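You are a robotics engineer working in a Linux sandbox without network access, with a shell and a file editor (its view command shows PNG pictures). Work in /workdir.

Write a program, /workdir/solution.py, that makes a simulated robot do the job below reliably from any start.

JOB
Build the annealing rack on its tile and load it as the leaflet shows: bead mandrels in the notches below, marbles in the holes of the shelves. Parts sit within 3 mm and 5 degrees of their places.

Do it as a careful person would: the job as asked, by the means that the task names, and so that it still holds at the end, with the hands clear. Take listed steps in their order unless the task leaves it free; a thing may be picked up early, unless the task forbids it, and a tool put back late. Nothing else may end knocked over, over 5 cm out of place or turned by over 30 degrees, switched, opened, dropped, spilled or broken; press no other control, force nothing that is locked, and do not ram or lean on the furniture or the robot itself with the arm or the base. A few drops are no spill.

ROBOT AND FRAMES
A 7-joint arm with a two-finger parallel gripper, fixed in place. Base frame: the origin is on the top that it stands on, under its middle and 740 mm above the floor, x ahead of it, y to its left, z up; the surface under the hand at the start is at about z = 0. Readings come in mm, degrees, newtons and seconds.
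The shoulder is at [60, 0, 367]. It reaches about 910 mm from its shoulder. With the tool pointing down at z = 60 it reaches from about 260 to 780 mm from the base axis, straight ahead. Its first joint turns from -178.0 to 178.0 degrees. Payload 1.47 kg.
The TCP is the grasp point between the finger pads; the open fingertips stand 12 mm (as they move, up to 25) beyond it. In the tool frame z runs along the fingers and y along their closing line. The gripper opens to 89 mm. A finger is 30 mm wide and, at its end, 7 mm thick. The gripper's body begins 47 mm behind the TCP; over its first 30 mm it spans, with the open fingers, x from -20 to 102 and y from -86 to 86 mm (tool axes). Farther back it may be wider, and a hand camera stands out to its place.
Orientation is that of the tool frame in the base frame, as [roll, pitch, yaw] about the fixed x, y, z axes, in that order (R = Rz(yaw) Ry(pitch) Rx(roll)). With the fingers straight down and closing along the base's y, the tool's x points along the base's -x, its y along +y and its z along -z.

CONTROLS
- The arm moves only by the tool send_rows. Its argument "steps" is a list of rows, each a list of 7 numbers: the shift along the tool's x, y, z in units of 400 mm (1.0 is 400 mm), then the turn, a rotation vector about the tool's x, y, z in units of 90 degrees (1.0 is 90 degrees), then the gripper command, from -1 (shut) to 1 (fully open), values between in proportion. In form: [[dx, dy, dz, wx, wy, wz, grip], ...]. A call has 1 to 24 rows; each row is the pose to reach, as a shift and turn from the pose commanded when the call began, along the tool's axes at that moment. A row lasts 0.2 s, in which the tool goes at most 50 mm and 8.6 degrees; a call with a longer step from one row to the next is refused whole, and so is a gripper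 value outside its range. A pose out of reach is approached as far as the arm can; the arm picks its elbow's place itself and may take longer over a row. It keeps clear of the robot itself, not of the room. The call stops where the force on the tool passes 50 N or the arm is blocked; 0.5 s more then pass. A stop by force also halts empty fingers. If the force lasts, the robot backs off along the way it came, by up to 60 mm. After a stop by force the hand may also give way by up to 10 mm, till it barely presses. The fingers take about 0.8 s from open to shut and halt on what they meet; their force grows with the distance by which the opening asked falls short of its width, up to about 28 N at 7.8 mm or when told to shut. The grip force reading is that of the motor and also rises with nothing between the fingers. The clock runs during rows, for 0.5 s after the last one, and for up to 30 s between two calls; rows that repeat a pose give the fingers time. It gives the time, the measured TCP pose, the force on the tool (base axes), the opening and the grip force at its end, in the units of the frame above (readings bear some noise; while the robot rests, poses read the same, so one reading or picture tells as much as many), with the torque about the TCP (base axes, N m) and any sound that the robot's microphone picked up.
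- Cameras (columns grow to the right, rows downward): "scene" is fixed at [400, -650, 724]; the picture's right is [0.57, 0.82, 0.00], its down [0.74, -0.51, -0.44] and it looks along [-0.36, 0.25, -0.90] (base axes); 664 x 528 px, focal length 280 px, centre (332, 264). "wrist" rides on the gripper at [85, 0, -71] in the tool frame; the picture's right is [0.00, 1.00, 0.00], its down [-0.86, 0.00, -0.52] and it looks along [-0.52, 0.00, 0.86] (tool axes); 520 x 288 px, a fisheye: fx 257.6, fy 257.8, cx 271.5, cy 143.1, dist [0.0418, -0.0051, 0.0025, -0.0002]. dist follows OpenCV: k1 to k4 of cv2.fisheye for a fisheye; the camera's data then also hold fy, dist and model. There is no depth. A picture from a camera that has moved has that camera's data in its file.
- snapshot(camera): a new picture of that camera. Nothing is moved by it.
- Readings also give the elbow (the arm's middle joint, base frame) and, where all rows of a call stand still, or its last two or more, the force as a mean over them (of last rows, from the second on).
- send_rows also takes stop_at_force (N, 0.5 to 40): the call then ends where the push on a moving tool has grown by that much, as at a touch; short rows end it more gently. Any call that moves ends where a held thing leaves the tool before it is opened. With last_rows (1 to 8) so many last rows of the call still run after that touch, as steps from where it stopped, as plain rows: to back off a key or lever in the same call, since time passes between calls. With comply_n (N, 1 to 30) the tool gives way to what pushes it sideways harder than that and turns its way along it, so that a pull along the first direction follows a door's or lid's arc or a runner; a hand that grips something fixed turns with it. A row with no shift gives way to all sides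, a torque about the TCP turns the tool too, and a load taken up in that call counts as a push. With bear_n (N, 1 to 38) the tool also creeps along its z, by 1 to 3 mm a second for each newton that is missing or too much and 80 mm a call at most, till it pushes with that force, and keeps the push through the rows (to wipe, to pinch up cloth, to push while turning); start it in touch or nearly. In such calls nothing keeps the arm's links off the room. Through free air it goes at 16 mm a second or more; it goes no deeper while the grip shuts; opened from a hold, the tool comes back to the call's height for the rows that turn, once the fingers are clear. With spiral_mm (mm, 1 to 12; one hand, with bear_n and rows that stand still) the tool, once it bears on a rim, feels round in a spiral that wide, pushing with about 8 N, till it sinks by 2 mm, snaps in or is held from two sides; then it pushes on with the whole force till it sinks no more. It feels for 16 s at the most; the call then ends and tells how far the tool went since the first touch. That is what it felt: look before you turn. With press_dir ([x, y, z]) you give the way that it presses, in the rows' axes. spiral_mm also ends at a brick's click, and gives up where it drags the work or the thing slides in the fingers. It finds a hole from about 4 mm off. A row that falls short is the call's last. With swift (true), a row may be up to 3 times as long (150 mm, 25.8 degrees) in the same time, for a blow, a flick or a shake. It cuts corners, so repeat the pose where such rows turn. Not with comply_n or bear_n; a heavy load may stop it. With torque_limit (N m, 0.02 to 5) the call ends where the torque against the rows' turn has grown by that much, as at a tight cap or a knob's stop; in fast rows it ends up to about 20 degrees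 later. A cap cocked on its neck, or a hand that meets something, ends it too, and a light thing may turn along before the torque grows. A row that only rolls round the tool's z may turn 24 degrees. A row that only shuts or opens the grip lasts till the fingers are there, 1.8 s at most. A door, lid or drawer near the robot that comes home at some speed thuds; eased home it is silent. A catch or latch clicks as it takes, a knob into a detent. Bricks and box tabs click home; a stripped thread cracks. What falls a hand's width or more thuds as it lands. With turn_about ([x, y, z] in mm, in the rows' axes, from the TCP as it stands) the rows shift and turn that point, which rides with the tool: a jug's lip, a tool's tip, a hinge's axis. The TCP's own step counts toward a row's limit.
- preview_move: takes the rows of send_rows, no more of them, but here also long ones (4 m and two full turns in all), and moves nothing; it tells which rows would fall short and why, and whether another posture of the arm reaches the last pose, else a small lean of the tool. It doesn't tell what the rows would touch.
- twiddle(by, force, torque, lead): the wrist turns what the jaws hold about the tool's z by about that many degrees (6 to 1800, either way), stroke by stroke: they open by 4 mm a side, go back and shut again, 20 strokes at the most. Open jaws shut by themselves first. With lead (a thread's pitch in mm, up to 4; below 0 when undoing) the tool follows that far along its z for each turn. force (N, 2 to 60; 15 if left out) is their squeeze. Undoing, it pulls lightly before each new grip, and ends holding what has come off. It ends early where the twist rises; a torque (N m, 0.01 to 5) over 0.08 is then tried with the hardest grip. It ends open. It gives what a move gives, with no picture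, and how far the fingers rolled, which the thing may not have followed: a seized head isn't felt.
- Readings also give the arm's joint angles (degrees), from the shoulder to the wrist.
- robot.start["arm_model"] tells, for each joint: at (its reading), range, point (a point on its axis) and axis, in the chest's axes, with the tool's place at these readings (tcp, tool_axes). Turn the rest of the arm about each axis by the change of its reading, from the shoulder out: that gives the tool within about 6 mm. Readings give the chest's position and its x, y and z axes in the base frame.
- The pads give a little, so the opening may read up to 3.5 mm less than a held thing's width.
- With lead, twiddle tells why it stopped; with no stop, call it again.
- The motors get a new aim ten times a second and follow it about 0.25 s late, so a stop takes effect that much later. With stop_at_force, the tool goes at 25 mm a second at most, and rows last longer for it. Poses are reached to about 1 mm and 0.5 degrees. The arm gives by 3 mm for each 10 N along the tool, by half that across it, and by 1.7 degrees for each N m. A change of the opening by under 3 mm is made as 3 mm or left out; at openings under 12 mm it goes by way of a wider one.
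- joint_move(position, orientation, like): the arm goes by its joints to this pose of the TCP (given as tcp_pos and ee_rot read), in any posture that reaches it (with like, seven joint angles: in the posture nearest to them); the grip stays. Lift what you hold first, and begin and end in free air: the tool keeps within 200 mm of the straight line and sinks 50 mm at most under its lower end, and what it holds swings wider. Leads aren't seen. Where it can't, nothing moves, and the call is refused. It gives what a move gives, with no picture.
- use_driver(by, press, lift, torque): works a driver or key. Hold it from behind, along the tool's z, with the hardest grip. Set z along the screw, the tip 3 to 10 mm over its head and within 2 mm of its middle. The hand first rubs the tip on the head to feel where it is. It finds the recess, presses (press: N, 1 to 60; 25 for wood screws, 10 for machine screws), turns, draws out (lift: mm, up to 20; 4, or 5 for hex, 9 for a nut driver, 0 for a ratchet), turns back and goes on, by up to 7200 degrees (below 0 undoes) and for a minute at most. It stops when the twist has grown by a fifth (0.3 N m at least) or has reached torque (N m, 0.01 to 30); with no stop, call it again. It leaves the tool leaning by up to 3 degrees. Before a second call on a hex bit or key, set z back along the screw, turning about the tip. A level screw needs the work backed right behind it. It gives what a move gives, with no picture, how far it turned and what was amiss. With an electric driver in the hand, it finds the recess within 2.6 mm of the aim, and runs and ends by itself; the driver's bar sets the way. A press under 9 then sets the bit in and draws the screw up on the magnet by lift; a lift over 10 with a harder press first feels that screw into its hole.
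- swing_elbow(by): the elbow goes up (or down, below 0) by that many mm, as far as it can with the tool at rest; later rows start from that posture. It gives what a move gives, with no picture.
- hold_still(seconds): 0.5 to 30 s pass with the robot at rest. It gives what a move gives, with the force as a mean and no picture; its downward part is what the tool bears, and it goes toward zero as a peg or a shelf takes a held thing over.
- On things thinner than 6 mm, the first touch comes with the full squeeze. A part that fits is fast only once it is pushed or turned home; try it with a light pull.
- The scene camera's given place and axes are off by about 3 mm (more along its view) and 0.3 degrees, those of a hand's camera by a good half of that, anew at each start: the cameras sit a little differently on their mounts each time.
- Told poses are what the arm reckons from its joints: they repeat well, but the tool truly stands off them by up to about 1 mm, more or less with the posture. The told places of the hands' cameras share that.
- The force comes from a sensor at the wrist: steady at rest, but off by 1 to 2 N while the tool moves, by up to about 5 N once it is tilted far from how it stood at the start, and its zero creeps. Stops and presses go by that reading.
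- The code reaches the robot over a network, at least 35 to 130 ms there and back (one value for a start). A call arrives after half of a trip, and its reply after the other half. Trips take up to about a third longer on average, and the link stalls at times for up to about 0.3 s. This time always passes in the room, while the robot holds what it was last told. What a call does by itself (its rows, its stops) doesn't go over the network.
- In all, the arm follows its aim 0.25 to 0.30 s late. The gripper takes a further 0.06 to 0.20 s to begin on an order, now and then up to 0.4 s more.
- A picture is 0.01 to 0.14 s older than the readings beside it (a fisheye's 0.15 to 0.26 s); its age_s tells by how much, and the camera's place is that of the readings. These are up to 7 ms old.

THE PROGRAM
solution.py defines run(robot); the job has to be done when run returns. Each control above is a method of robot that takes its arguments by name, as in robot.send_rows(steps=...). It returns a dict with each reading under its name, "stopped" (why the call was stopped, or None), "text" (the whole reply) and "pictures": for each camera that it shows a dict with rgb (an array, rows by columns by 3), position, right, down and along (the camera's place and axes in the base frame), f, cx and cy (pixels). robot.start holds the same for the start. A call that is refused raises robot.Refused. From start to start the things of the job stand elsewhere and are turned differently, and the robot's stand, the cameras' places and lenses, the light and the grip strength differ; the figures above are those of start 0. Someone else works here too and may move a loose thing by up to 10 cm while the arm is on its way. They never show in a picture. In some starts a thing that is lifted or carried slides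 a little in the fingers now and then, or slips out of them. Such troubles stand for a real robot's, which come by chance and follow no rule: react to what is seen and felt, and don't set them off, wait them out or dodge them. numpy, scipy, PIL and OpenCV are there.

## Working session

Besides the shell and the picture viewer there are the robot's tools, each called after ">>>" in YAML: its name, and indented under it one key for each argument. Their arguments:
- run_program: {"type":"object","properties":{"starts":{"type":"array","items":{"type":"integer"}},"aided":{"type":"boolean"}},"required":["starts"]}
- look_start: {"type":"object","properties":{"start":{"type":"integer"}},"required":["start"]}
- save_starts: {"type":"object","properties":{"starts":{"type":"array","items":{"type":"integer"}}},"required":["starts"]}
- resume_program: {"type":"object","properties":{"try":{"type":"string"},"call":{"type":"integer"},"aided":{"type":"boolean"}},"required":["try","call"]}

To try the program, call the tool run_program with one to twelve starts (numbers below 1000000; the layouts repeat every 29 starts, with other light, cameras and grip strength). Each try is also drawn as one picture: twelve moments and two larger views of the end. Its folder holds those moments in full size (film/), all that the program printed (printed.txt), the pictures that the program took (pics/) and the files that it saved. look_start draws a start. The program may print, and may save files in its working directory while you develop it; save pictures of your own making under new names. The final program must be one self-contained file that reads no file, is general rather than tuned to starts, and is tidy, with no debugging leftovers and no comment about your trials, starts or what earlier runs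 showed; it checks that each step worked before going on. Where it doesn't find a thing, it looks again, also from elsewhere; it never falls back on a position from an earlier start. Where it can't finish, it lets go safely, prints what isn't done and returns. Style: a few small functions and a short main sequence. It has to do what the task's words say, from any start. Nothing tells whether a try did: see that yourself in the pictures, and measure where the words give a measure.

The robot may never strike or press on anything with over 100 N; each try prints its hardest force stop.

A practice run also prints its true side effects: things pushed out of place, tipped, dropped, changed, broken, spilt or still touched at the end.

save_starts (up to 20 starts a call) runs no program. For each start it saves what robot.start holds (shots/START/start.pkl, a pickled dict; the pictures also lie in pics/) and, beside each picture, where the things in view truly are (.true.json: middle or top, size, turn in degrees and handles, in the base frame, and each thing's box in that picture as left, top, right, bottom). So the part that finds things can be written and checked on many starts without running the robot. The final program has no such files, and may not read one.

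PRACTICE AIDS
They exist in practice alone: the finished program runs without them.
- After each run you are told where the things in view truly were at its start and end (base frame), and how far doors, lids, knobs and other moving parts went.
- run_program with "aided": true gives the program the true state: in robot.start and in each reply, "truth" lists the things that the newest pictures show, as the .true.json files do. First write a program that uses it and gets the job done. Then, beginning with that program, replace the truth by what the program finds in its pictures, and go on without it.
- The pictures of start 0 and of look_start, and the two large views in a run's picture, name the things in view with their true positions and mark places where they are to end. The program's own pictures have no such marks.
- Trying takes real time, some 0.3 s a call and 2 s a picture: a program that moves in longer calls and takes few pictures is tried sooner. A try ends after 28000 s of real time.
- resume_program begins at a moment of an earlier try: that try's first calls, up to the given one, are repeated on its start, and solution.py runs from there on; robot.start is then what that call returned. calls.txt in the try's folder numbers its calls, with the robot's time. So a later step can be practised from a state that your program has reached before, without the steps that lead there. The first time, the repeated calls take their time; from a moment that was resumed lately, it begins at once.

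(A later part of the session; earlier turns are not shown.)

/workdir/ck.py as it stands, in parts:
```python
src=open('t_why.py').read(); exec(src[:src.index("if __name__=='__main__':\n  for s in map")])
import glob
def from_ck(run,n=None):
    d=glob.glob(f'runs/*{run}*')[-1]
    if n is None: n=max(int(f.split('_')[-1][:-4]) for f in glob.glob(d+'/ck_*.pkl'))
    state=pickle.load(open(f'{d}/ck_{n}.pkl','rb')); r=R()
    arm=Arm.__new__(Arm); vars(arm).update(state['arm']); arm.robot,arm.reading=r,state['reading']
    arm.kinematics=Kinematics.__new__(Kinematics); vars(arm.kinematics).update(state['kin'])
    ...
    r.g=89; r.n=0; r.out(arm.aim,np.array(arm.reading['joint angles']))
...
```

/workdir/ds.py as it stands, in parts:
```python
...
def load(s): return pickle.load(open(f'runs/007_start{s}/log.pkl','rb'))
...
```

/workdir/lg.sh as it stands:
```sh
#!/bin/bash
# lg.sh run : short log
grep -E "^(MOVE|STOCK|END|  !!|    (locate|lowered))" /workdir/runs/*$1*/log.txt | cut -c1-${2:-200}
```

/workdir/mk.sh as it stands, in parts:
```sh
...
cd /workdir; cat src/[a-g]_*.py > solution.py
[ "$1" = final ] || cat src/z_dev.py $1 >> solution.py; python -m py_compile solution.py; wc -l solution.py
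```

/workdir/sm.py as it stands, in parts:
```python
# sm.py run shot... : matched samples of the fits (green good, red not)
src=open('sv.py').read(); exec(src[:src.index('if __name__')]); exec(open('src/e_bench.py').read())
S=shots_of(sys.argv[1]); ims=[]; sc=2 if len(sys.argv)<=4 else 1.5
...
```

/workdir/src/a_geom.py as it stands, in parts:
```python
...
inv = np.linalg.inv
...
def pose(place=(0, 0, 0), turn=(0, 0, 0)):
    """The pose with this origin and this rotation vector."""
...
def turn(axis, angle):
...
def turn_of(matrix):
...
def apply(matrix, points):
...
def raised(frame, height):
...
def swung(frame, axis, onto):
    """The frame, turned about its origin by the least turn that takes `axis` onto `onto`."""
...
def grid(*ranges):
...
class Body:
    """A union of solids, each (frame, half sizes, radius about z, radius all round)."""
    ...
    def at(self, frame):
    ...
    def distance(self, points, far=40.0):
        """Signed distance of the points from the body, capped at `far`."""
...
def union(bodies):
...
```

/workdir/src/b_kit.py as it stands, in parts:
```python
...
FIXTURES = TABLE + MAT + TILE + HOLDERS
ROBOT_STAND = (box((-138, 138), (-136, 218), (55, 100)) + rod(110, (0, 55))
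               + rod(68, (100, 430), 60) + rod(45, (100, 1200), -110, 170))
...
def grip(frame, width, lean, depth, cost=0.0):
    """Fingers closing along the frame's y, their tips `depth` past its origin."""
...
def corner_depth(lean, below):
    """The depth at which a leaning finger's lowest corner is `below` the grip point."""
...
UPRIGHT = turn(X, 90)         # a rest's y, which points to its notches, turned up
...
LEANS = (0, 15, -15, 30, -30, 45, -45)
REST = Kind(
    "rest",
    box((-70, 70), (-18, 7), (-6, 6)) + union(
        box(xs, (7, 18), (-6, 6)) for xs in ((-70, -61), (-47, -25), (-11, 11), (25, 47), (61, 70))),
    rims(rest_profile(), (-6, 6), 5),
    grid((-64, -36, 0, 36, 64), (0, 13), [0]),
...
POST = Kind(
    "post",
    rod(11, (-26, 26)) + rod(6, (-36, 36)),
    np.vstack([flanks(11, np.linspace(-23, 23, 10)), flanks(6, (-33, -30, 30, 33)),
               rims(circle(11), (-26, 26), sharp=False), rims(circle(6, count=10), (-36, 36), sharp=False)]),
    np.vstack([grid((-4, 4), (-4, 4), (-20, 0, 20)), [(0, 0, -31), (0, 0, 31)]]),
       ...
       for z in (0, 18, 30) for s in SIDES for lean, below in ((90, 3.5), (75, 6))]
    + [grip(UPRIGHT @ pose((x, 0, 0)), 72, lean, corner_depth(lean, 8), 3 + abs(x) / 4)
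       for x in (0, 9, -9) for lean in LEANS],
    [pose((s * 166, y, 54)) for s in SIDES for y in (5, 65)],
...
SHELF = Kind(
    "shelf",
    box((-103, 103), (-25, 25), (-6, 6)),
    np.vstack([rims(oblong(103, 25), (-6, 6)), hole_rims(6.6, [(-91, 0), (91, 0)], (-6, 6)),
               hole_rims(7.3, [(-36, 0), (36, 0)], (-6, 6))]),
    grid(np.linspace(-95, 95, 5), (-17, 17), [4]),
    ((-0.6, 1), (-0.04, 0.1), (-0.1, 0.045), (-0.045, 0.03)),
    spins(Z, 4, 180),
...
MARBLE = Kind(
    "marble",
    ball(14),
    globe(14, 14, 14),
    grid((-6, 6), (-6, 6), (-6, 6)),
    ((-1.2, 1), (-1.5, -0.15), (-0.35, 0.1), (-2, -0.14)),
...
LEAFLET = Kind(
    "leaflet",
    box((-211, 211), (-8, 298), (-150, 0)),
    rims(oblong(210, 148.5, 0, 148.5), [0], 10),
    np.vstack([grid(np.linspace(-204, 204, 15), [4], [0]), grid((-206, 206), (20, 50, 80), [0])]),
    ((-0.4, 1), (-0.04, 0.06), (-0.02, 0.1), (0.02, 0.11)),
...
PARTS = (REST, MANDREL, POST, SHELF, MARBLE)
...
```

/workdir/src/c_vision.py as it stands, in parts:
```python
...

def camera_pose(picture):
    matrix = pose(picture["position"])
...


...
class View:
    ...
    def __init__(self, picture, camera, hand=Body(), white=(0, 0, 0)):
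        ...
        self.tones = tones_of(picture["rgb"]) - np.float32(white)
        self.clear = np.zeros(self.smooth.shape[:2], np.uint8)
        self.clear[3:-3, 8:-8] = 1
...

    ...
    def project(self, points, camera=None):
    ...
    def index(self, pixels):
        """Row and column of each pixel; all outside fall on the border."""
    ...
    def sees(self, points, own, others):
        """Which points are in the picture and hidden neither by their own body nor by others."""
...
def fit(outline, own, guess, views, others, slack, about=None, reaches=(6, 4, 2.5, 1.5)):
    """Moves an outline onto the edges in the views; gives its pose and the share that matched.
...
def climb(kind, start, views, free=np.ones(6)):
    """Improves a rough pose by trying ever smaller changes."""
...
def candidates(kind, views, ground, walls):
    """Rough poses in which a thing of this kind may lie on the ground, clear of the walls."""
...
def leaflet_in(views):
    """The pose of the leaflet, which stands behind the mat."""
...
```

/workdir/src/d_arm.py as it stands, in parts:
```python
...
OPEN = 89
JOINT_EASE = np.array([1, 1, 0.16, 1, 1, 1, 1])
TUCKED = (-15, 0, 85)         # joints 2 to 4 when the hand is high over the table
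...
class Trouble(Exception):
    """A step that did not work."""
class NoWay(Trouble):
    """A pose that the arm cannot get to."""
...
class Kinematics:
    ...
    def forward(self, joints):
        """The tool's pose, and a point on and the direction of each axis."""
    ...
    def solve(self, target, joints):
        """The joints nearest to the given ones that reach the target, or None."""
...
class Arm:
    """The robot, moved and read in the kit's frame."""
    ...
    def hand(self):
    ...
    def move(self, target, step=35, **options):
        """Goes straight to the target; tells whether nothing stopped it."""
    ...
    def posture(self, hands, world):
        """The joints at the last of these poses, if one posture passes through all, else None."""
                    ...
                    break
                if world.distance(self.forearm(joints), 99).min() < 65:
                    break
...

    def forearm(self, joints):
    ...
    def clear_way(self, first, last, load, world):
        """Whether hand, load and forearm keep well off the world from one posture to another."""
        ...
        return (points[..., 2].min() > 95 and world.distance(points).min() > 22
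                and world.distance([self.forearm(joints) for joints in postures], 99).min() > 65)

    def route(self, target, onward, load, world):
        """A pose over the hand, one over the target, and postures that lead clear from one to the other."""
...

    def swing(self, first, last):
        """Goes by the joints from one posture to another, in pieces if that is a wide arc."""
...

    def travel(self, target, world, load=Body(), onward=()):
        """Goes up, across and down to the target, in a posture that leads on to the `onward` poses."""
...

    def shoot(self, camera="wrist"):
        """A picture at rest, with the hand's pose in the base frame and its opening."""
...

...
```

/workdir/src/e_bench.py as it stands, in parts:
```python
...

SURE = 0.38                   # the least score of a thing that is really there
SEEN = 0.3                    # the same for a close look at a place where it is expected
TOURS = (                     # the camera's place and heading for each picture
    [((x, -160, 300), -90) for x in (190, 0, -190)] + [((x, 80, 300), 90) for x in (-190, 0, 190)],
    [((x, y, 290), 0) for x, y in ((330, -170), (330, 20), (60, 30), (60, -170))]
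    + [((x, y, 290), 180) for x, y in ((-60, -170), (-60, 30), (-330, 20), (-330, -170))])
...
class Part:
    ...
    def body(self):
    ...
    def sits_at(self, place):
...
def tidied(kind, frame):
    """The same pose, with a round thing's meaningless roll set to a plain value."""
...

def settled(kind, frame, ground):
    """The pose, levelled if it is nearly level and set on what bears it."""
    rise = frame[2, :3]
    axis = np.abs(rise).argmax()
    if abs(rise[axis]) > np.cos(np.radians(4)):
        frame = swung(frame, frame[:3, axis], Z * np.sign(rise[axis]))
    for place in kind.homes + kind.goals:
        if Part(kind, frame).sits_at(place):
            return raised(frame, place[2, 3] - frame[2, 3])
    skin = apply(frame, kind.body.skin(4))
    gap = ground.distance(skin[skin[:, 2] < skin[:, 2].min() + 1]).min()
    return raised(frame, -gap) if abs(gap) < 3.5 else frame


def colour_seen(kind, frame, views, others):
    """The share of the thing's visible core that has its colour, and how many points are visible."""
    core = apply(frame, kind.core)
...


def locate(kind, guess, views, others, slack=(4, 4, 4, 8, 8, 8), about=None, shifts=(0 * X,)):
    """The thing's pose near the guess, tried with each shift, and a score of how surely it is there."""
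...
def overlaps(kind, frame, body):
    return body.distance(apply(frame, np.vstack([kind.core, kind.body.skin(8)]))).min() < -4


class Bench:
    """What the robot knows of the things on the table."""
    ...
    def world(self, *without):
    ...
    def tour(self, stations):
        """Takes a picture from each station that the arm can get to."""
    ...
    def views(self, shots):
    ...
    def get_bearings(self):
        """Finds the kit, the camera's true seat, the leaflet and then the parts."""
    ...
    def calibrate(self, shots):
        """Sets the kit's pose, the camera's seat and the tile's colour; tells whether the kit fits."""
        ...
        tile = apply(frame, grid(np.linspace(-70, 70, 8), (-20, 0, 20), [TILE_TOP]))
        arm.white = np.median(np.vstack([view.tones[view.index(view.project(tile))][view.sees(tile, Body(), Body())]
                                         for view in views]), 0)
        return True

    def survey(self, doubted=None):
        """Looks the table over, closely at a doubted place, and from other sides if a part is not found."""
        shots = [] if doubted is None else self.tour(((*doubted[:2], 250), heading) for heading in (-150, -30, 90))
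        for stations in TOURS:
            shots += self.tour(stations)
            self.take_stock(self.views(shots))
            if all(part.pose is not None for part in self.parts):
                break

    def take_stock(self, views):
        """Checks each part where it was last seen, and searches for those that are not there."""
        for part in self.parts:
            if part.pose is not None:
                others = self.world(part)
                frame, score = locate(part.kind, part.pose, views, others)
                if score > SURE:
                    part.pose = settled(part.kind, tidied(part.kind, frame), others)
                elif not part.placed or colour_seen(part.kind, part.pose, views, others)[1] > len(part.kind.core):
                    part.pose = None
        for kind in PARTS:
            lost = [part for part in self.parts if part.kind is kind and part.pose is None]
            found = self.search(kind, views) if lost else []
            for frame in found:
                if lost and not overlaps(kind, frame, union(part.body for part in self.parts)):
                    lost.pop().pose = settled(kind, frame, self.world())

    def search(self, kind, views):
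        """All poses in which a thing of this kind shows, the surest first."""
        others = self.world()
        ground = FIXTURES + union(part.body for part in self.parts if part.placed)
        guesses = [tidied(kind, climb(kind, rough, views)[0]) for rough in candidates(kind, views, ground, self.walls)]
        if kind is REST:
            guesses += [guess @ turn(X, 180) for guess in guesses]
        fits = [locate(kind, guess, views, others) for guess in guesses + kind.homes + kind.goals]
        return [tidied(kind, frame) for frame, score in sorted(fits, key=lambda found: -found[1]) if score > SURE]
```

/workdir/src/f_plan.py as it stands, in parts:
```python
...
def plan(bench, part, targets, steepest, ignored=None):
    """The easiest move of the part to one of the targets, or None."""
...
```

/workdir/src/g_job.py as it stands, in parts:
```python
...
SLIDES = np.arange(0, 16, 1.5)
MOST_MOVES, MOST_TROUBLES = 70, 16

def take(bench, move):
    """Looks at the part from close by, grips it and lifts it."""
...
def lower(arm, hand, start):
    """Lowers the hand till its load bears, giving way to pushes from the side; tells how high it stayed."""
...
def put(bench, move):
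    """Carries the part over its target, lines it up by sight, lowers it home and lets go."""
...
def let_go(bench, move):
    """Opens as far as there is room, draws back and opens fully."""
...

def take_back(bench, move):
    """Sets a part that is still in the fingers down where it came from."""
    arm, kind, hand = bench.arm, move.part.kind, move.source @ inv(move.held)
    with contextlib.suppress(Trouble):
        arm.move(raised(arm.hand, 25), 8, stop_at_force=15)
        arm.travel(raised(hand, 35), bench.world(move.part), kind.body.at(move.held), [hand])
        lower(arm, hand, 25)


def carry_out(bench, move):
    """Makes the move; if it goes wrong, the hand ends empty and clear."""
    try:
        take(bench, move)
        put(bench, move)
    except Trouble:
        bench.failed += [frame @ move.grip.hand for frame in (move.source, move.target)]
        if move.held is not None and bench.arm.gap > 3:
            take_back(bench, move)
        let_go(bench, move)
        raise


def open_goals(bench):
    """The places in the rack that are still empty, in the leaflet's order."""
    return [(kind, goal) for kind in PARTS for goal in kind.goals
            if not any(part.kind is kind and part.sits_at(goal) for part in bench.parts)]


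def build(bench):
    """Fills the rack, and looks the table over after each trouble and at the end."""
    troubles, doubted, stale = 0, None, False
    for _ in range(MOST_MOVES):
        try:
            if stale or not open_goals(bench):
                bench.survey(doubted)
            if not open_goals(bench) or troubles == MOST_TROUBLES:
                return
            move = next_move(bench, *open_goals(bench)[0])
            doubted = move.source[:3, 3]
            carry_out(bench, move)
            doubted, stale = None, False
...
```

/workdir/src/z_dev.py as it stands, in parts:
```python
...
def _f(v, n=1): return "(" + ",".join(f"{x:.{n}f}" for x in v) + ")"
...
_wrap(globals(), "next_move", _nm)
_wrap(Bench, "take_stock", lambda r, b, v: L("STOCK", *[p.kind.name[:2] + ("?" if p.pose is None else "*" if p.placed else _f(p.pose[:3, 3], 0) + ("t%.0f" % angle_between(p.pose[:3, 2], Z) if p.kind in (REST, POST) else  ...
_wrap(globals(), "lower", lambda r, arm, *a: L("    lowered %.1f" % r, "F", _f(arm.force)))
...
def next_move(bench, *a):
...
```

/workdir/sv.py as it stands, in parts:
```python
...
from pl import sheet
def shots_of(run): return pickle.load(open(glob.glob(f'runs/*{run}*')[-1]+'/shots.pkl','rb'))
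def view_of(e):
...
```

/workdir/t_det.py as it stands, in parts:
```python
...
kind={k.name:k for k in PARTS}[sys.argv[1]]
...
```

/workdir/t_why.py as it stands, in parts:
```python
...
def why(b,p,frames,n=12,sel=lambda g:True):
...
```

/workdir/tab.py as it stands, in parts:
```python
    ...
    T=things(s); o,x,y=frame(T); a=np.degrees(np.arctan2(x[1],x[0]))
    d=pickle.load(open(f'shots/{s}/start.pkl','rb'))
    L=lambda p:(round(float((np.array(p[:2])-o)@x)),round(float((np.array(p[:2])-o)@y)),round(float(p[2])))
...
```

```bash
cd /workdir && cat > t1.py <<'E'
exec(open('ck.py').read())
b=from_ck('016_start6'); arm=b.arm; k=arm.kinematics
print('base',_f(inv(arm.kit)[:3,3],1), _f(turn_of(arm.kit),1))
for q4 in (10,15,20,22,25,27,30,35):
    T,P,A=k.forward(np.array([0,70,0,q4,0,110-q4,0.])); print(q4,'%.1f'%np.linalg.norm(apply(T,(0,0,-247))-P[1]),'%.1f'%np.linalg.norm(P[5]-P[1]),_f(T[:3,3]))
for p in b.parts:
    if p.kind is SHELF:
        print(_f(p.pose[:3,3],1))
        why(b,p,p.pose@np.array(SHELF.symmetries),6,lambda g:g.cost>7 or p.pose[0,3]>0)
        print(plan(b,p,[SHELF.goals[0]],32) is not None)
E
python t1.py; grep -A12 "^MOVE shelf" runs/016_start25/log.txt | grep -E "locate|jaws 0|move" | cut -c1-170;  ./lg.sh 016_start6 | grep -E "STOCK" | sed -n '1p;2p;$p' | cut -c1-260
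```

```text
base (489.8,237.4,-0.1) (0.0,0.0,90.0)
10 717.9 644.7 (753,-0,307)
15 721.3 647.2 (764,-0,278)
20 723.4 648.6 (772,-0,249)
22 723.8 648.8 (774,-0,237)
25 724.0 648.7 (777,-0,218)
27 723.9 648.4 (779,-0,206)
30 723.3 647.5 (780,-0,188)
35 721.2 645.2 (780,-0,157)
(277.9,-40.1,32.0)
   c0.0 w50 (278,-40,42) hd-90 ln0 ro0 (3.0,20.0) (-44,18,0,160,0,1,-44) True True
   c0.7 w50 (278,-44,45) hd-90 ln-15 ro0 (3.0,20.0) (-39,20,-2,150,-23,23,-19) True True
   c0.7 w50 (278,-37,45) hd-90 ln15 ro0 (3.0,20.0) (-59,25,-8,161,-56,-21,-11) True True
   c1.0 w50 (278,-40,42) hd90 ln-0 ro-0 (3.0,20.0) (-44,18,-0,160,-0,1,136) True True
   c1.7 w50 (278,-37,45) hd90 ln-15 ro-0 (3.0,20.0) (-61,24,-7,162,-54,-20,167) True True
   c1.7 w50 (278,-44,45) hd90 ln15 ro-0 (3.0,20.0) (-39,20,-2,150,-23,23,161) True True
False
(277.9,-40.1,32.0)
   c0.0 w50 (278,-40,42) hd-90 ln0 ro0 (3.0,20.0) (-44,18,0,160,0,1,-44) True True
   c0.7 w50 (278,-44,45) hd-90 ln-15 ro0 (3.0,20.0) (-39,20,-2,150,-23,23,-19) True True
   c0.7 w50 (278,-37,45) hd-90 ln15 ro0 (3.0,20.0) (-59,25,-8,161,-56,-21,-11) True True
   c1.0 w50 (278,-40,42) hd90 ln-0 ro-0 (3.0,20.0) (-44,18,-0,160,-0,1,136) True True
   c1.7 w50 (278,-37,45) hd90 ln-15 ro-0 (3.0,20.0) (-61,24,-7,162,-54,-20,167) True True
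   c1.7 w50 (278,-44,45) hd90 ln15 ro-0 (3.0,20.0) (-39,20,-2,150,-23,23,161) True True
False
    t615 move (277.9,-40.1,96.9)hd-90 ln0 err (0.3,0.2,-0.0) (-0.1,-0.1,-0.2) F (-0.2,0.4,0.1) gap 88.7  
    locate shelf (277.6,-40.4,32.9) d (-0.4,-0.3,0.9) (-0.3,0.1,-0.1) score 0.88 shot 50
    t619 move (277.6,-40.4,81.9)hd-90 ln-0 err (0.4,0.2,-0.0) (-0.1,-0.1,-0.1) F (-0.2,0.5,-0.1) gap 67.6  
    t623 move (277.6,-40.4,41.9)hd-90 ln-0 err (-0.0,0.1,0.1) (-0.1,-0.1,-0.1) F (-0.1,0.3,-0.0) gap 67.6  
    jaws 0 50.0 28.6 F (-0.2,0.3,0.1)
    t626 move (277.6,-40.4,66.9)hd-90 ln-0 err (0.2,0.5,-0.2) (-0.1,-0.1,-0.1) F (-0.4,0.1,-2.4) gap 50.0  
    t627 move (277.8,-39.9,156.7)hd-90 ln0 err (0.2,0.7,0.1) (-0.0,-0.0,-0.0) F (-0.3,-0.0,-2.3) gap 50.0  
    t633 move (0.1,40.0,126.0)hd180 ln0 err (-0.2,0.3,0.6) (-0.1,-0.2,0.2) F (-0.1,0.3,-2.4) gap 50.0  
    t652 move (-268.0,-35.9,101.3)hd-88 ln15 err (-0.0,0.0,0.0) (-0.2,-0.2,-0.0) F (0.6,-0.0,0.0) gap 88.3  
    locate shelf (-278.2,-39.8,32.1) d (-0.4,0.1,0.1) (-0.1,1.1,0.0) score 0.61 shot 53
    t656 move (-270.6,-35.8,86.5)hd-88 ln15 err (0.1,-0.2,0.3) (-0.2,-0.2,-0.1) F (0.5,-0.0,0.2) gap 67.6  
    t659 move (-276.1,-35.8,46.9)hd-88 ln15 err (0.1,-0.2,0.1) (-0.2,-0.1,-0.1) F (0.7,-0.2,-0.5) gap 67.6  
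    jaws 0 51.1 27.4 F (0.3,-0.0,0.0)
    t663 move (-276.1,-35.8,71.9)hd-88 ln15 err (-0.3,-0.2,0.2) (0.2,0.1,-0.1) F (0.5,-0.2,-2.6) gap 51.1  
    t664 move (-276.4,-36.0,137.0)hd-88 ln15 err (-0.0,0.2,0.1) (0.0,-0.1,0.1) F (0.6,-0.4,-2.1) gap 51.1  
    t668 move (3.8,-42.1,131.0)hd-178 ln15 err (-0.1,0.2,-0.2) (-0.2,-0.1,-0.1) F (0.0,0.1,-2.5) gap 51.1  
STOCK re(-217,-20,35)t90 re(217,-20,35)t90 ma(-70,-130,33) ma(-70,-180,33) ma(70,-130,33) ma(70,-180,33) po(254,146,11)t90 po(-162,-41,50)t0 po(146,-39,50)t0 po(-95,137,11)t90 sh(278,-40,32) sh(278,-4
STOCK re* re* ma* ma* ma* ma* po* po* po* po* sh(278,-40,32) sh(278,-40,32) ma(-166,-105,37) ma(-167,-165,37) ma(166,-105,37) ma(166,-165,37)
STOCK re* re* ma* ma* ma* ma* po* po* po* po* sh(278,-40,32) sh(278,-40,32) ma(-166,-105,37) ma(-167,-165,37) ma(166,-105,37) ma(166,-165,37)
```

```bash
cd /workdir && cat > t2.py <<'E'
exec(open('ck.py').read()); src=open('sv.py').read(); exec(src[src.index('import glob'):src.index('if __name__')])
def stock_scores(run,ck,idx):
    b=from_ck(run,ck); S=shots_of(run); V=b.views([S[i]['shot'] for i in idx])
    for h in SHELF.homes:
        o=b.world(*[p for p in b.parts if p.kind is SHELF])
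        f,sh=fit(SHELF.outline,SHELF.body,h,V,o,(4,4,4,8,8,8),pose(h[:3,3]))
        print(run,_f(f[:3,3],1),'edge %.2f'%sh,'colour %.2f %d'%colour_seen(SHELF,f,V,o))
        c=apply(f,SHELF.core)
        for i,v in zip(idx,V):
            s=v.sees(c,Body(),o)
            if s.any(): print('    ',i,s.sum(),_f(100*np.median(v.tones[v.index(v.project(c))][s],0)))
    return b,V
if __name__=='__main__':
    stock_scores('016_start6',None,range(2,8))
    stock_scores('016_start0',226,range(2,8))
    stock_scores('016_start0',226,range(27,35))
E
python t2.py; grep STOCK runs/016_start0/log.txt | grep -o "sh.* sh[^ ]*" | uniq -c
```

```text
016_start6 (-278.1,-39.9,32.4) edge 0.85 colour 0.29 31
     3 8 (8,-9,4)
     4 7 (-13,2,-0)
     5 7 (2,-2,0)
     6 8 (10,-5,4)
     7 1 (7,-6,5)
016_start6 (277.9,-40.2,32.4) edge 0.85 colour 0.62 32
     2 8 (-17,3,-1)
     3 8 (9,-9,4)
     4 1 (-4,-7,2)
     6 7 (3,-3,2)
     7 8 (-14,2,-1)
016_start0 (-278.0,-39.9,32.2) edge 0.88 colour 0.37 32
     3 8 (9,1,0)
     4 7 (-20,7,-1)
     5 8 (-24,6,-2)
     6 8 (-5,2,0)
     7 1 (-1,-2,1)
016_start0 (278.0,-40.0,32.0) edge 0.88 colour 0.26 32
     2 8 (-7,5,-1)
     3 8 (3,2,1)
     4 1 (-9,2,1)
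     6 8 (6,-8,9)
     7 7 (-2,4,-0)
016_start0 (-278.0,-39.9,32.5) edge 0.91 colour 0.33 36
     27 1 (20,-6,1)
     28 4 (-15,5,-1)
     30 8 (10,-1,0)
     31 7 (-23,6,-2)
     32 7 (-17,6,-1)
     33 8 (-3,3,0)
     34 1 (-1,2,1)
016_start0 (277.9,-40.0,32.1) edge 0.86 colour 0.26 31
     29 7 (-6,5,-0)
     30 8 (4,2,1)
     31 1 (0,2,1)
     33 8 (10,-8,7)
     34 7 (-1,5,-1)
     19 sh? sh?
      1 sh? sh(278,-40,32)
      3 sh? sh?
      1 sh(278,-40,32) sh(278,-40,32)
      6 sh? sh?
      1 sh(278,-40,32) sh(278,-40,32)
```

```bash
cd /workdir && cat > t1.py <<'E'
exec(open('t2.py').read().split("if __name__=='__main__':\n    stock")[0])
for run,ck in (('016_start6',23),('016_start0',23),('016_start16',None),('016_start25',None)):
    d=glob.glob(f'runs/*{run}*')[-1]; ck=min(int(f.split('_')[-1][:-4]) for f in glob.glob(d+'/ck_*.pkl'))
    b=from_ck(run,ck); S=shots_of(run); V=b.views([S[i]['shot'] for i in range(2,8)]); print(run,_f(100*b.arm.white))
    things=[('tile',grid(np.linspace(-70,70,8),(-20,0,20),[30.]),Body())]+[('shelf',apply(h,SHELF.core),Body()) for h in SHELF.homes]+[('table',grid(np.linspace(-70,70,8),(-260,),[0.]),Body())]+[('post',apply(p.pose,POST.core),b.world(p)) for p in b.parts if p.kind is POST][:2]
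    for n,c,o in things:
        out=[]
        for v in V:
            s=v.sees(c,Body(),o)
            if s.sum()>3: out.append(_f(np.median(v.smooth[v.index(v.project(c))][s],0))+_f(100*np.median(v.tones[v.index(v.project(c))][s],0)[1:]))
        print('  ',n,*out)
E
python t1.py
```

```text
016_start6 (2,10,-15)
   tile (254,253,229)(-9,5) (218,191,163)(3,-1) (254,254,247)(-10,12) (254,237,203)(-3,-0) (220,194,165)(2,-1) (254,250,229)(-9,6)
   shelf (254,251,225)(-9,4) (236,206,177)(2,-0) (253,236,204)(-2,0) (253,240,217)(-5,4)
   shelf (211,185,157)(3,-1) (255,253,227)(-9,4) (243,224,197)(-3,2) (220,194,167)(2,-1)
   table (235,226,215)(-6,9) (252,241,230)(-6,10) (254,248,237)(-8,10)
   post (244,235,223)(-6,11) (234,220,208)(-4,9)
   post (161,145,131)(1,5) (209,178,153)(4,1) (187,162,142)(4,2) (193,171,151)(0,5)
016_start0 (4,8,-15)
   tile (255,253,218)(-7,0) (177,153,128)(6,-3) (255,239,209)(-3,2) (255,254,233)(-8,6) (224,194,164)(6,-2) (255,240,207)(-2,0)
   shelf (254,233,201)(1,1) (209,181,152)(6,-2) (203,176,148)(6,-2) (253,227,196)(2,0)
   shelf (229,201,171)(5,-1) (243,220,191)(2,1) (254,254,238)(-8,9) (254,227,194)(4,-0)
   table (255,244,229)(-3,9) (235,220,206)(-1,9) (228,213,199)(-1,9)
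   post (254,254,254)(-8,15) (238,217,200)(1,7)
   post (208,176,153)(7,2) (240,226,214)(-2,10) (189,166,148)(4,3) (162,141,122)(6,1)
016_start16 (7,8,-18)
   tile (204,191,163)(-1,2) (144,130,106)(2,-3) (187,174,147)(-1,1) (179,165,138)(-0,0) (156,143,118)(1,-2) (206,192,164)(-1,1)
   shelf (198,185,156)(-1,1) (137,125,102)(1,-2) (160,146,123)(1,-0) (182,170,144)(-1,1)
   shelf (154,141,116)(1,-2) (195,180,153)(-1,1) (180,167,141)(-1,1) (165,149,123)(1,-1)
   table (179,175,161)(-6,9) (184,180,166)(-6,9) (168,165,151)(-6,9)
   post (180,173,158)(-4,9) (160,156,144)(-4,9)
   post (140,131,118)(-2,7) (142,133,117)(-2,5)
016_start25 (9,9,-17)
   tile (213,198,168)(-1,1) (138,125,101)(2,-4) (193,179,152)(-1,1) (191,176,148)(-0,0) (173,156,129)(1,-1) (207,193,164)(-2,1)
   shelf (201,185,156)(-1,1) (149,133,106)(2,-5) (160,145,120)(1,-1) (206,189,160)(-0,1)
   shelf (161,146,119)(1,-2) (188,174,147)(-1,1) (212,195,165)(-0,1) (171,155,129)(1,-1)
   table (193,186,171)(-5,9) (185,179,165)(-5,9) (184,178,164)(-6,9)
   post (119,102,82)(6,-1) (135,121,102)(2,1) (128,112,93)(4,-3) (121,108,91)(2,1)
   post (190,180,165)(-4,9) (241,233,217)(-5,10) (218,209,192)(-4,9)
```

```bash
cd /workdir && python - <<'E'
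def sub(p,*pairs):
    s=open(p).read()
    for a,b in pairs:
        assert s.count(a)==1,(p,a,s.count(a))
        s=s.replace(a,b)
    open(p,'w').write(s)
open('ed.py','w').write('''def sub(p,*pairs):
    s=open(p).read()
    for a,b in pairs:
        assert s.count(a)==1,(p,a,s.count(a))
        s=s.replace(a,b)
    open(p,'w').write(s)
def between(p,a,b,new):
    s=open(p).read(); i=s.index(a); j=s.index(b,i) if b else len(s)
    open(p,'w').write(s[:i]+new+s[j:])
''')
from ed import *
sub('src/b_kit.py',
("""    + [grip(UPRIGHT @ pose((x, 0, 0)), 72, lean, corner_depth(lean, 8), 3 + abs(x) / 4)
       for x in (0, 9, -9) for lean in LEANS],""",
"""    + [grip(UPRIGHT @ pose((x, 0, 0)), 72, 0, depth, 7 - depth / 2 + abs(x) / 4)
       for x in (0, 9, -9) for depth in (8, 4)],"""),
("((-0.6, 1), (-0.04, 0.1), (-0.1, 0.045), (-0.045, 0.03))","((-0.6, 1), (-0.09, 0.1), (-0.1, 0.08), (-0.05, 0.05))"))
sub('src/c_vision.py',
("""        self.clear = np.zeros(""","""        self.tones[(self.smooth > (248, 200, 160)).all(-1), 1:] = GLARE
        self.clear = np.zeros("""),
("def camera_pose(","GLARE = (0, 0.03)             # the colour taken for overexposed pixels: that of any pale thing\n\n\ndef camera_pose("))
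between('src/e_bench.py','def settled(','def colour_seen(','''def settled(kind, frame, ground):
    """The pose, levelled and set on what bears it, if it is nearly so and there is room for that."""
    rise = frame[2, :3]
    axis = np.abs(rise).argmax()
    level = swung(frame, frame[:3, axis], Z * np.sign(rise[axis]))
    if abs(rise[axis]) < np.cos(np.radians(8)):
        return frame
    for place in kind.homes + kind.goals:
        if Part(kind, frame).sits_at(place):
            return raised(level, place[2, 3] - level[2, 3])
    skin = apply(level, kind.body.skin(4))
    gap = ground.distance(skin[skin[:, 2] < skin[:, 2].min() + 1]).min()
    return raised(level, -gap) if abs(gap) < 6 and ground.distance(skin - gap * Z).min() > -2 else frame


''')
sub('src/e_bench.py',
("np.vstack([kind.core, kind.body.skin(8)])","np.vstack([0 * X, kind.core, kind.body.skin(8)])"),
("""        arm.white = np.median(np.vstack([view.tones[view.index(view.project(tile))][view.sees(tile, Body(), Body())]
                                         for view in views]), 0)
""","""        samples = np.vstack([np.dstack([view.smooth, view.tones])[view.index(view.project(tile))]
                             [view.sees(tile, Body(), Body())] for view in views])
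        arm.white = np.median(samples[samples[:, 0] <= max(np.percentile(samples[:, 0], 25), 240), 3:], 0)
"""),
("""        for part in self.parts:
            if part.pose is not None:
                others = self.world(part)
                frame, score = locate(part.kind, part.pose, views, others)
                if score > SURE:
                    part.pose = settled(part.kind, tidied(part.kind, frame), others)
                elif not part.placed or colour_seen(part.kind, part.pose, views, others)[1] > len(part.kind.core):
                    part.pose = None
""","""        for part in self.parts:
            if part.pose is not None and not self.built_in(part):
                others = self.world(part)
                frame, score = locate(part.kind, part.pose, views, others)
                part.pose = settled(part.kind, tidied(part.kind, frame), others) if score > SURE else None
"""),
("""    def take_stock(""","""    def built_in(self, part):
        \"\"\"Whether the part is in its place under a shelf, which hides it and keeps it there.\"\"\"
        shelves = union(other.body for other in self.parts if other.kind is SHELF and other.placed)
        return part.placed and part.pose[2, 3] < 70 and shelves.distance(part.pose[:3, 3] + 40 * Z) < 30

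    def take_stock("""))
sub('src/d_arm.py',
("if world.distance(self.forearm(joints), 99).min() < 65:","if world.distance(self.forearm(joints), 99).min() < FOREARM:"),
("for joints in postures], 99).min() > 65)","for joints in postures], 99).min() > FOREARM)"),
("JOINT_EASE =","FOREARM = 58                  # how far its axis keeps from things\nJOINT_EASE ="))
between('src/d_arm.py','    def route(','    def swing(','''    def route(self, target, onward, load, world, tucked):
        """A pose over the hand, one over the target, and postures that lead clear from one to the other."""
        for lift in (0, 20, 40, 65, 90, 120, 160, 220):
            level = min(self.hand[2, 3], target[2, 3]) + lift
            start, end = (raised(hand, max(0, level - hand[2, 3])) for hand in (self.hand, target))
            way = [self.kinematics.solve(self.kit @ start, self.reading["joint angles"]),
                   self.posture([*onward, target, end], world)]
            if way[0] is None or way[1] is None:
                continue
            if tucked:
                way[1:1] = [np.r_[joints[0], TUCKED, joints[4:]] for joints in way]
            if all(self.clear_way(*leg, load, world) for leg in zip(way, way[1:])):
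                return start, end, way
        raise NoWay("there is no clear way")

''')
between('src/d_arm.py','    def travel(','    def shoot(','''    def travel(self, target, world, load=Body(), onward=(), tucked=False):
        """Goes up, across and down to the target, in a posture that leads on to the `onward` poses."""
        try:
            start, end, way = self.route(target, onward, load, world, tucked)
            if start[2, 3] > self.hand[2, 3] + 1 and not self.move(start):
                raise Trouble("stopped on the way up")
            for leg in zip(way, way[1:]):
                self.swing(*leg)
            if end[2, 3] > target[2, 3] + 1 and not self.move(target, 15, stop_at_force=8):
                raise Trouble("stopped on the way down")
        except NoWay:
            if tucked:
                raise
            self.travel(target, world, load, onward, tucked=True)

''')
E
cat t_det.py | head -40; python - <<'E'
import pickle
L=pickle.load(open('/workdir/runs/007_start0/log.pkl','rb')); print([e['tag'] for e in L]); print(L[0].keys())
E
```

```text
exec(open('ds.py').read())
kind={k.name:k for k in PARTS}[sys.argv[1]]
for s in [int(a) for a in sys.argv[2:]] or STARTS:
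    V,T=prepared(s); t=time.time()
    tr=[u for u in T if kind.name==[k for k in ('rest','mandrel','post','shelf','marble','') if k in u['name']][0]]
    W=LEAFLET.body.at(leaflet_in(V)[0])+ROBOT_STAND.at(inv(load(s)[0]['K'])); t=time.time(); [(v.mask(W)) for v in V]; C=candidates(kind,V,FIXTURES,W); t1=time.time()-t
    res=[]
    for c in C:
        p,l=climb(kind,c,V)
        q,sh=fit(kind.outline,kind.body,p,V,FIXTURES,(4,4,4,8,8,8),(4,2.5,1.5))
        d=[np.linalg.norm(u['at']-q[:3,3]) for u in tr]
        res.append((sh,l,colour_share(kind,q[None],V)[0],min(d),np.argmin(d),q))
    print('S',s,'%.1f %.1fs'%(t1,time.time()-t),len(tr))
    acc=[]
    for r in sorted(res,key=lambda r:-r[0]*r[2]):
        if all(np.linalg.norm(r[5][:3,3]-a[5][:3,3])>18 for a in acc): acc.append(r)
    for r in acc[:len(tr)+1]: print('   sh %.2f l %.2f c %.2f d %.1f #%d'%r[:5],r[5][:3,3].round(),'tilt %.0f'%angle_between(r[5][:3,2],Z))
['survey', 'survey', 'survey', 'survey', 'survey', 'survey', 'close', 'close', 'close', 'scene']
dict_keys(['tag', 'cam', 'tool', 'K', 'gap', 'q', 'truth'])
```

```bash
cd /workdir && cat > t_sv.py <<'E'
# t_sv.py run... : replay the first survey; true and false scores
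exec(open('ck.py').read()); src=open('sv.py').read(); exec(src[src.index('import glob'):src.index('if __name__')])
import tab
def replay(run):
    d=glob.glob(f'runs/*{run}')[-1]; s=int(d.split('start')[-1])%29
    r=R(); r.start=pickle.load(open(f'shots/{s}/start.pkl','rb')); arm=Arm(r); b=Bench(arm)
    if '007' in d:
        L=load(s); shots=[(e['cam'],e['tool'],e['gap']) for e in L if e['tag']=='survey']; arm.kit=L[0]['K']
    else:
        S=pickle.load(open(d+'/shots.pkl','rb')); k=S[2]['kit']; shots=[e['shot'] for e in S[2:12] if np.allclose(e['kit'],k)]; arm.kit=k
    assert b.calibrate(shots)
    lf,sh=leaflet_in([arm.view(x) for x in shots]); b.walls=LEAFLET.body.at(lf)+ROBOT_STAND.at(inv(arm.kit))
    T=[(t['name'],apply(inv(arm.kit),t['centre']),t) for t in tab.things(s)]
    return b,b.views(shots),T,sh
if __name__=='__main__':
  for run in sys.argv[1:]:
    b,V,T,sh=replay(run); t=time.time(); b.take_stock(V); line=f'{run} lf{sh:.2f} w{_f(100*b.arm.white)} {time.time()-t:.0f}s'
    for kind in PARTS:
        tr=[c for n,c,t in T if kind.name==[k for k in ('rest','mandrel','post','shelf','marble','') if k in n][0]]
        line+=' | '+kind.name[:4]
        for p in b.parts:
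            if p.kind is kind:
                if p.pose is None: line+=' LOST'; continue
                o=b.world(p); f,e=fit(kind.outline,kind.body,p.pose,V,o,(1,1,1,1,1,1)); c=colour_seen(kind,f,V,o)[0]; err=min(np.linalg.norm(p.pose[:3,3]-c_) for c_ in tr)
                if kind in(POST,SHELF) or e*c<.6 or err>1.8: line+=' %d/%d'%(100*e,100*c)+('!%.0f'%err if err>1.8 else '')
        if kind in (POST,SHELF):
            SURE0=SURE; SURE=0.05; keep=[p.pose for p in b.parts]
            for p in b.parts:
                if p.kind is kind: p.pose=None
            fs=[f for f in b.search(kind,V) if not overlaps(kind,f,union(q.kind.body.at(k) for q,k in zip(b.parts,keep) if k is not None))][:1]
            for f in fs: o=b.world(); line+=' false %d/%d'%(100*fit(kind.outline,kind.body,f,V,o,(1,)*6)[1],100*colour_seen(kind,f,V,o)[0])+_f(f[:3,3])
            for p,k in zip(b.parts,keep): p.pose=k
            SURE=SURE0
    print(line,flush=True)
E
export OMP_NUM_THREADS=1 OPENBLAS_NUM_THREADS=1
(timeout 570 python t_sv.py 016_start0 016_start6 016_start16 016_start25 007_start0 007_start3 007_start5  > a.txt 2>&1 &  timeout 570 python t_sv.py 007_start9 007_start11 007_start13 007_start14 007_start18 007_start23 007_start24 > b.txt 2>&1; wait); cut -c1-250 a.txt b.txt
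```

```text
016_start0 lf0.88 w(-23,15,-17) 25s | rest | mand | post 71/98 78/96 69/98 77/96 false 53/98(38,135,36) | shel 88/98 89/98 false 32/64(-1,43,90) | marb
016_start6 lf0.87 w(-13,13,-16) 31s | rest | mand | post 63/97 79/95 79/95 67/98 false 45/90(462,114,6) | shel 84/98 85/95 false 57/97(0,40,23) | marb
016_start16 lf0.95 w(7,8,-18) 19s | rest | mand | post 63/98 72/96 78/93 81/95 false 36/98(-72,-228,26) | shel 86/98 87/98 false 62/88(0,40,24) | marb
016_start25 lf0.91 w(9,9,-17) 19s | rest | mand | post 79/68 66/98 75/97 68/98 false 36/96(-232,108,17) | shel 85/98 86/98 false 58/97(-0,40,24) | marb
007_start0 lf0.74 w(-15,14,-17) 21s | rest | mand | post 69/97 77/98 65/98 71/97 false 46/66(190,137,42) | shel 88/98 89/98 false 62/85(-0,40,23) | marb
007_start3 lf0.94 w(-2,11,-16) 30s | rest | mand | post 76/95 73/93 77/97 83/97 false 48/90(193,276,6) | shel 84/98 85/98 false 62/85(-0,40,24) | marb
007_start5 lf0.91 w(-6,11,-21) 26s | rest | mand | post 72/83 62/98 72/98 61/98 false 40/98(-76,135,33) | shel 79/96 81/98 false 51/97(0,40,24) | marb
007_start9 lf0.90 w(5,12,-13) 26s | rest | mand | post 75/80 80/87 76/98 77/98 false 34/80(328,-151,29) | shel 84/98 84/98 false 58/97(-0,40,23) | marb 62/95
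007_start11 lf0.92 w(7,12,-18) 25s | rest | mand | post 74/85 75/86 71/94 62/98 false 28/98(-175,-227,31) | shel 78/98 80/98 false 51/97(-0,39,23) | marb 65/91 58/90
007_start13 lf0.91 w(8,9,-13) 27s | rest | mand | post 61/89 75/78 56/98 61/98 false 28/22(94,-40,59) | shel 77/98 77/98 false 49/97(0,40,23) | marb 55/94 61/95 59/91
007_start14 lf0.94 w(12,14,-22) 19s | rest | mand | post 64/94 79/86!2 74/96 67/98 false 28/21(92,-40,59) | shel 83/98 86/98 false 56/97(-0,40,24) | marb 67/86
007_start18 lf0.93 w(8,14,-16) 18s | rest | mand | post 78/83 80/90 77/99!2 73/98 false 46/91(40,135,31) | shel 83/98 84/98 false 56/97(0,40,24) | marb 65/97!2
007_start23 lf0.95 w(8,12,-16) 18s | rest | mand | post 69/98 69/98 76/98 77/98 false 41/98(-237,-259,10) | shel 86/98 88/98 false 61/93(0,40,24) | marb
007_start24 lf0.93 w(0,10,-16) 24s | rest | mand | post 76/83 63/98 79/98 82/95!3 false 41/98(-118,110,28) | shel 88/98 89/98 false 56/97(-0,40,24) | marb 65/86
```

```bash
cd /workdir && python - <<'E'
from ed import *
between('src/e_bench.py','    def survey(',None,'''    def survey(self, doubted=None):
        """Looks the table over, closely at a doubted part, and from other sides if a part is not found."""
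        close = [] if doubted is None else [((*doubted.pose[:2, 3], 250), heading) for heading in (-150, -30, 90)]
        shots = self.tour(close)
        for stations in TOURS:
            shots += self.tour(stations)
            self.take_stock(self.views(shots), doubted)
            if all(part.pose is not None for part in self.parts):
                break

    def built_in(self, part):
        """Whether the part is in its place under a shelf, which hides it and keeps it there."""
        shelves = union(other.body for other in self.parts if other.kind is SHELF and other.placed)
        return part.placed and part.pose[2, 3] < 70 and shelves.distance(part.pose[:3, 3] + 40 * Z) < 30

    def take_stock(self, views, doubted=None):
        """Checks each part where it was last seen, and searches for those that are not surely there."""
        hints = {kind: kind.homes + kind.goals for kind in PARTS}
        for part in self.parts:
            if part.pose is not None and not self.built_in(part):
                hints[part.kind].append(part.pose)
                frame, score = locate(part.kind, part.pose, views, self.world(part))
                sure = part is not doubted and score > (SEEN if part.placed else SURE)
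                part.pose = settled(part.kind, tidied(part.kind, frame), self.world(part)) if sure else None
        for kind in PARTS:
            lost = [part for part in self.parts if part.kind is kind and part.pose is None]
            for frame in self.search(kind, views, hints[kind]) if lost else []:
                if lost and not overlaps(kind, frame, union(part.body for part in self.parts)):
                    lost.pop().pose = frame

    def search(self, kind, views, hints):
        """All poses in which a thing of this kind shows, the surest first."""
        others = self.world()
        ground = FIXTURES + union(part.body for part in self.parts if part.placed)
        guesses = [tidied(kind, climb(kind, rough, views)[0]) for rough in candidates(kind, views, ground, self.walls)]
        if kind is REST:
            guesses += [guess @ turn(X, 180) for guess in guesses]
        found = []
        for guess in guesses + hints:
            fitted, score = locate(kind, guess, views, others)
            frame = settled(kind, tidied(kind, fitted), others)
            score -= 0.03 * abs(frame[2, 3] - fitted[2, 3])
            if score > LIKELY and FIXTURES.distance(frame[:3, 3]) > 3:
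                found.append((score, frame))
        return [frame for _, frame in sorted(found, key=lambda pair: -pair[0])]
''')
sub('src/e_bench.py',
("""SURE = 0.38                   # the least score of a thing that is really there
SEEN = 0.3                    # the same for a close look at a place where it is expected
""","""SURE = 0.55                   # the score at which a thing needs no further search
LIKELY = 0.38                 # the least score of a thing that a search finds
SEEN = 0.3                    # the same for a look at a place where it is expected
"""))
between('src/g_job.py','def take_back(',None,'''def take_back(bench, move):
    """Sets a part that is still in the fingers down where it came from, or else where it is."""
    arm, kind, hand = bench.arm, move.part.kind, move.source @ inv(move.held)
    if np.linalg.norm((arm.hand - hand)[:2, 3]) > 10:
        arm.move(raised(arm.hand, 25), 8, stop_at_force=15)
        try:
            arm.travel(raised(hand, 35), bench.world(move.part), kind.body.at(move.held), [hand])
        except Trouble:
            hand = raised(arm.hand, -apply(arm.hand @ move.held, kind.body.skin(8))[:, 2].min())
    lower(arm, hand, 25)


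def carry_out(bench, move):
    """Makes the move; if it goes wrong, the hand ends empty and clear."""
    try:
        take(bench, move)
        put(bench, move)
    except Trouble:
        bench.failed += [frame @ move.grip.hand for frame in (move.source, move.target)]
        if move.held is not None and bench.arm.gap > 3:
            take_back(bench, move)
        let_go(bench, move)
        raise


def open_goals(bench):
    """The places in the rack that are still empty, in the leaflet's order."""
    return [(kind, goal) for kind in PARTS for goal in kind.goals
            if not any(part.kind is kind and part.sits_at(goal) for part in bench.parts)]


def build(bench):
    """Fills the rack; looks it all over after each setback, before the shelves go on and at the end."""
    setbacks, move, stale = 0, None, False
    for _ in range(MOST_MOVES):
        try:
            if stale or len(open_goals(bench)) in (0, len(SHELF.goals + MARBLE.goals)):
                doubted, move = move and move.part, None
                bench.survey(doubted)
            if not open_goals(bench) or setbacks >= MOST_SETBACKS:
                return
            move = next_move(bench, *open_goals(bench)[0])
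            carry_out(bench, move)
            move, stale = None, False
        except Trouble as trouble:
            print("Setback:", trouble)
            setbacks, stale = setbacks + (1 if move else 4), True


def run(robot):
    bench = Bench(Arm(robot))
    try:
        bench.get_bearings()
    except Trouble as trouble:
        print("Nothing is built:", trouble)
        return
    build(bench)
    missing = [kind.name for kind, _ in open_goals(bench)]
    print("Not in place: " + ", ".join(missing) if missing else "The rack is built and loaded.")
''')
sub('src/g_job.py',("MOST_MOVES, MOST_TROUBLES = 70, 16","MOST_MOVES, MOST_SETBACKS = 70, 16"))
sub('src/z_dev.py',('lambda r, b, v: L("STOCK"','lambda r, b, v, *a: L("STOCK"'))
sub('t_sv.py',("SURE0=SURE; SURE=0.05","L0=LIKELY; LIKELY=0.05"),("SURE=SURE0","LIKELY=L0"),("b.search(kind,V)","b.search(kind,V,kind.homes+kind.goals)"))
E
cat > t1.py <<'E'
exec(open('ck.py').read())
b=from_ck('016_start16'); arm=b.arm
print('base',_f(inv(arm.kit)[:3,3],1), 'leaflet',_f(b.walls.solids[0][0]@np.r_[0,-145,75,1]),_f(b.walls.solids[0][0]@np.r_[211,-145,75,1]),_f(turn_of(b.walls.solids[0][0])))
pickle.dump((arm.kit,b.walls,pickle.load(open('v/b16.pkl','rb'))[2]),open('v/b16.pkl','wb'))
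for p in b.parts:
    if p.kind is POST and not p.placed:
        print(_f(p.pose[:3,3],1),_f(p.pose[:3,2],2))
        why(b,p,p.pose@np.array(POST.symmetries),14)
b=from_ck('016_start25'); pickle.dump((b.arm.kit,b.walls,pickle.load(open('v/b25.pkl','rb'))[2]),open('v/b25.pkl','wb'))
E
python t1.py; python sv.py 016_start16 5 6 7 | tail -1; grep -n "shot\|STOCK" runs/016_start16/log.txt | tail -8 | cut -c1-100
```

```text
base (389.7,237.1,-0.0) leaflet (-24,197,6,1) (183,157,6,1) (60,-6,-10)
(224.4,159.8,11.0) (0.12,-0.99,-0.00)
   c3.0 w72 (224,160,21) hd-173 ln0 ro0 (5.0,-1.7) (-63,24,-6,160,147,4,-132) True True
   c5.0 w72 (224,160,25) hd-173 ln0 ro0 (8.2,-1.7) (-65,23,-4,160,147,3,-132) True True
   c8.9 w22 (214,159,30) hd-83 ln-0 ro-30 (-2.3,-0.4) (-84,21,-0,159,-0,31,-90) True True
   c10.7 w22 (216,141,30) hd-83 ln-0 ro-30 (-2.3,0.3) (-80,21,0,159,3,31,-90) True True
   c11.9 w22 (217,129,30) hd-83 ln-0 ro-30 (-2.3,-1.1) (-77,21,1,158,6,31,-89) True True
511:STOCK re* re* ma* ma* ma* ma* po(224,160,11)t90 po* po* po* sh(-278,-40,32) sh(278,-40,32) ma(-1
516:    shot 125
518:    shot 126
520:    shot 127
522:    shot 128
524:    shot 129
526:    shot 130
527:STOCK re* re* ma* ma* ma* ma* po(225,160,11)t90 po* po* po* sh(-278,-40,32) sh(278,-40,32) ma(-1
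```

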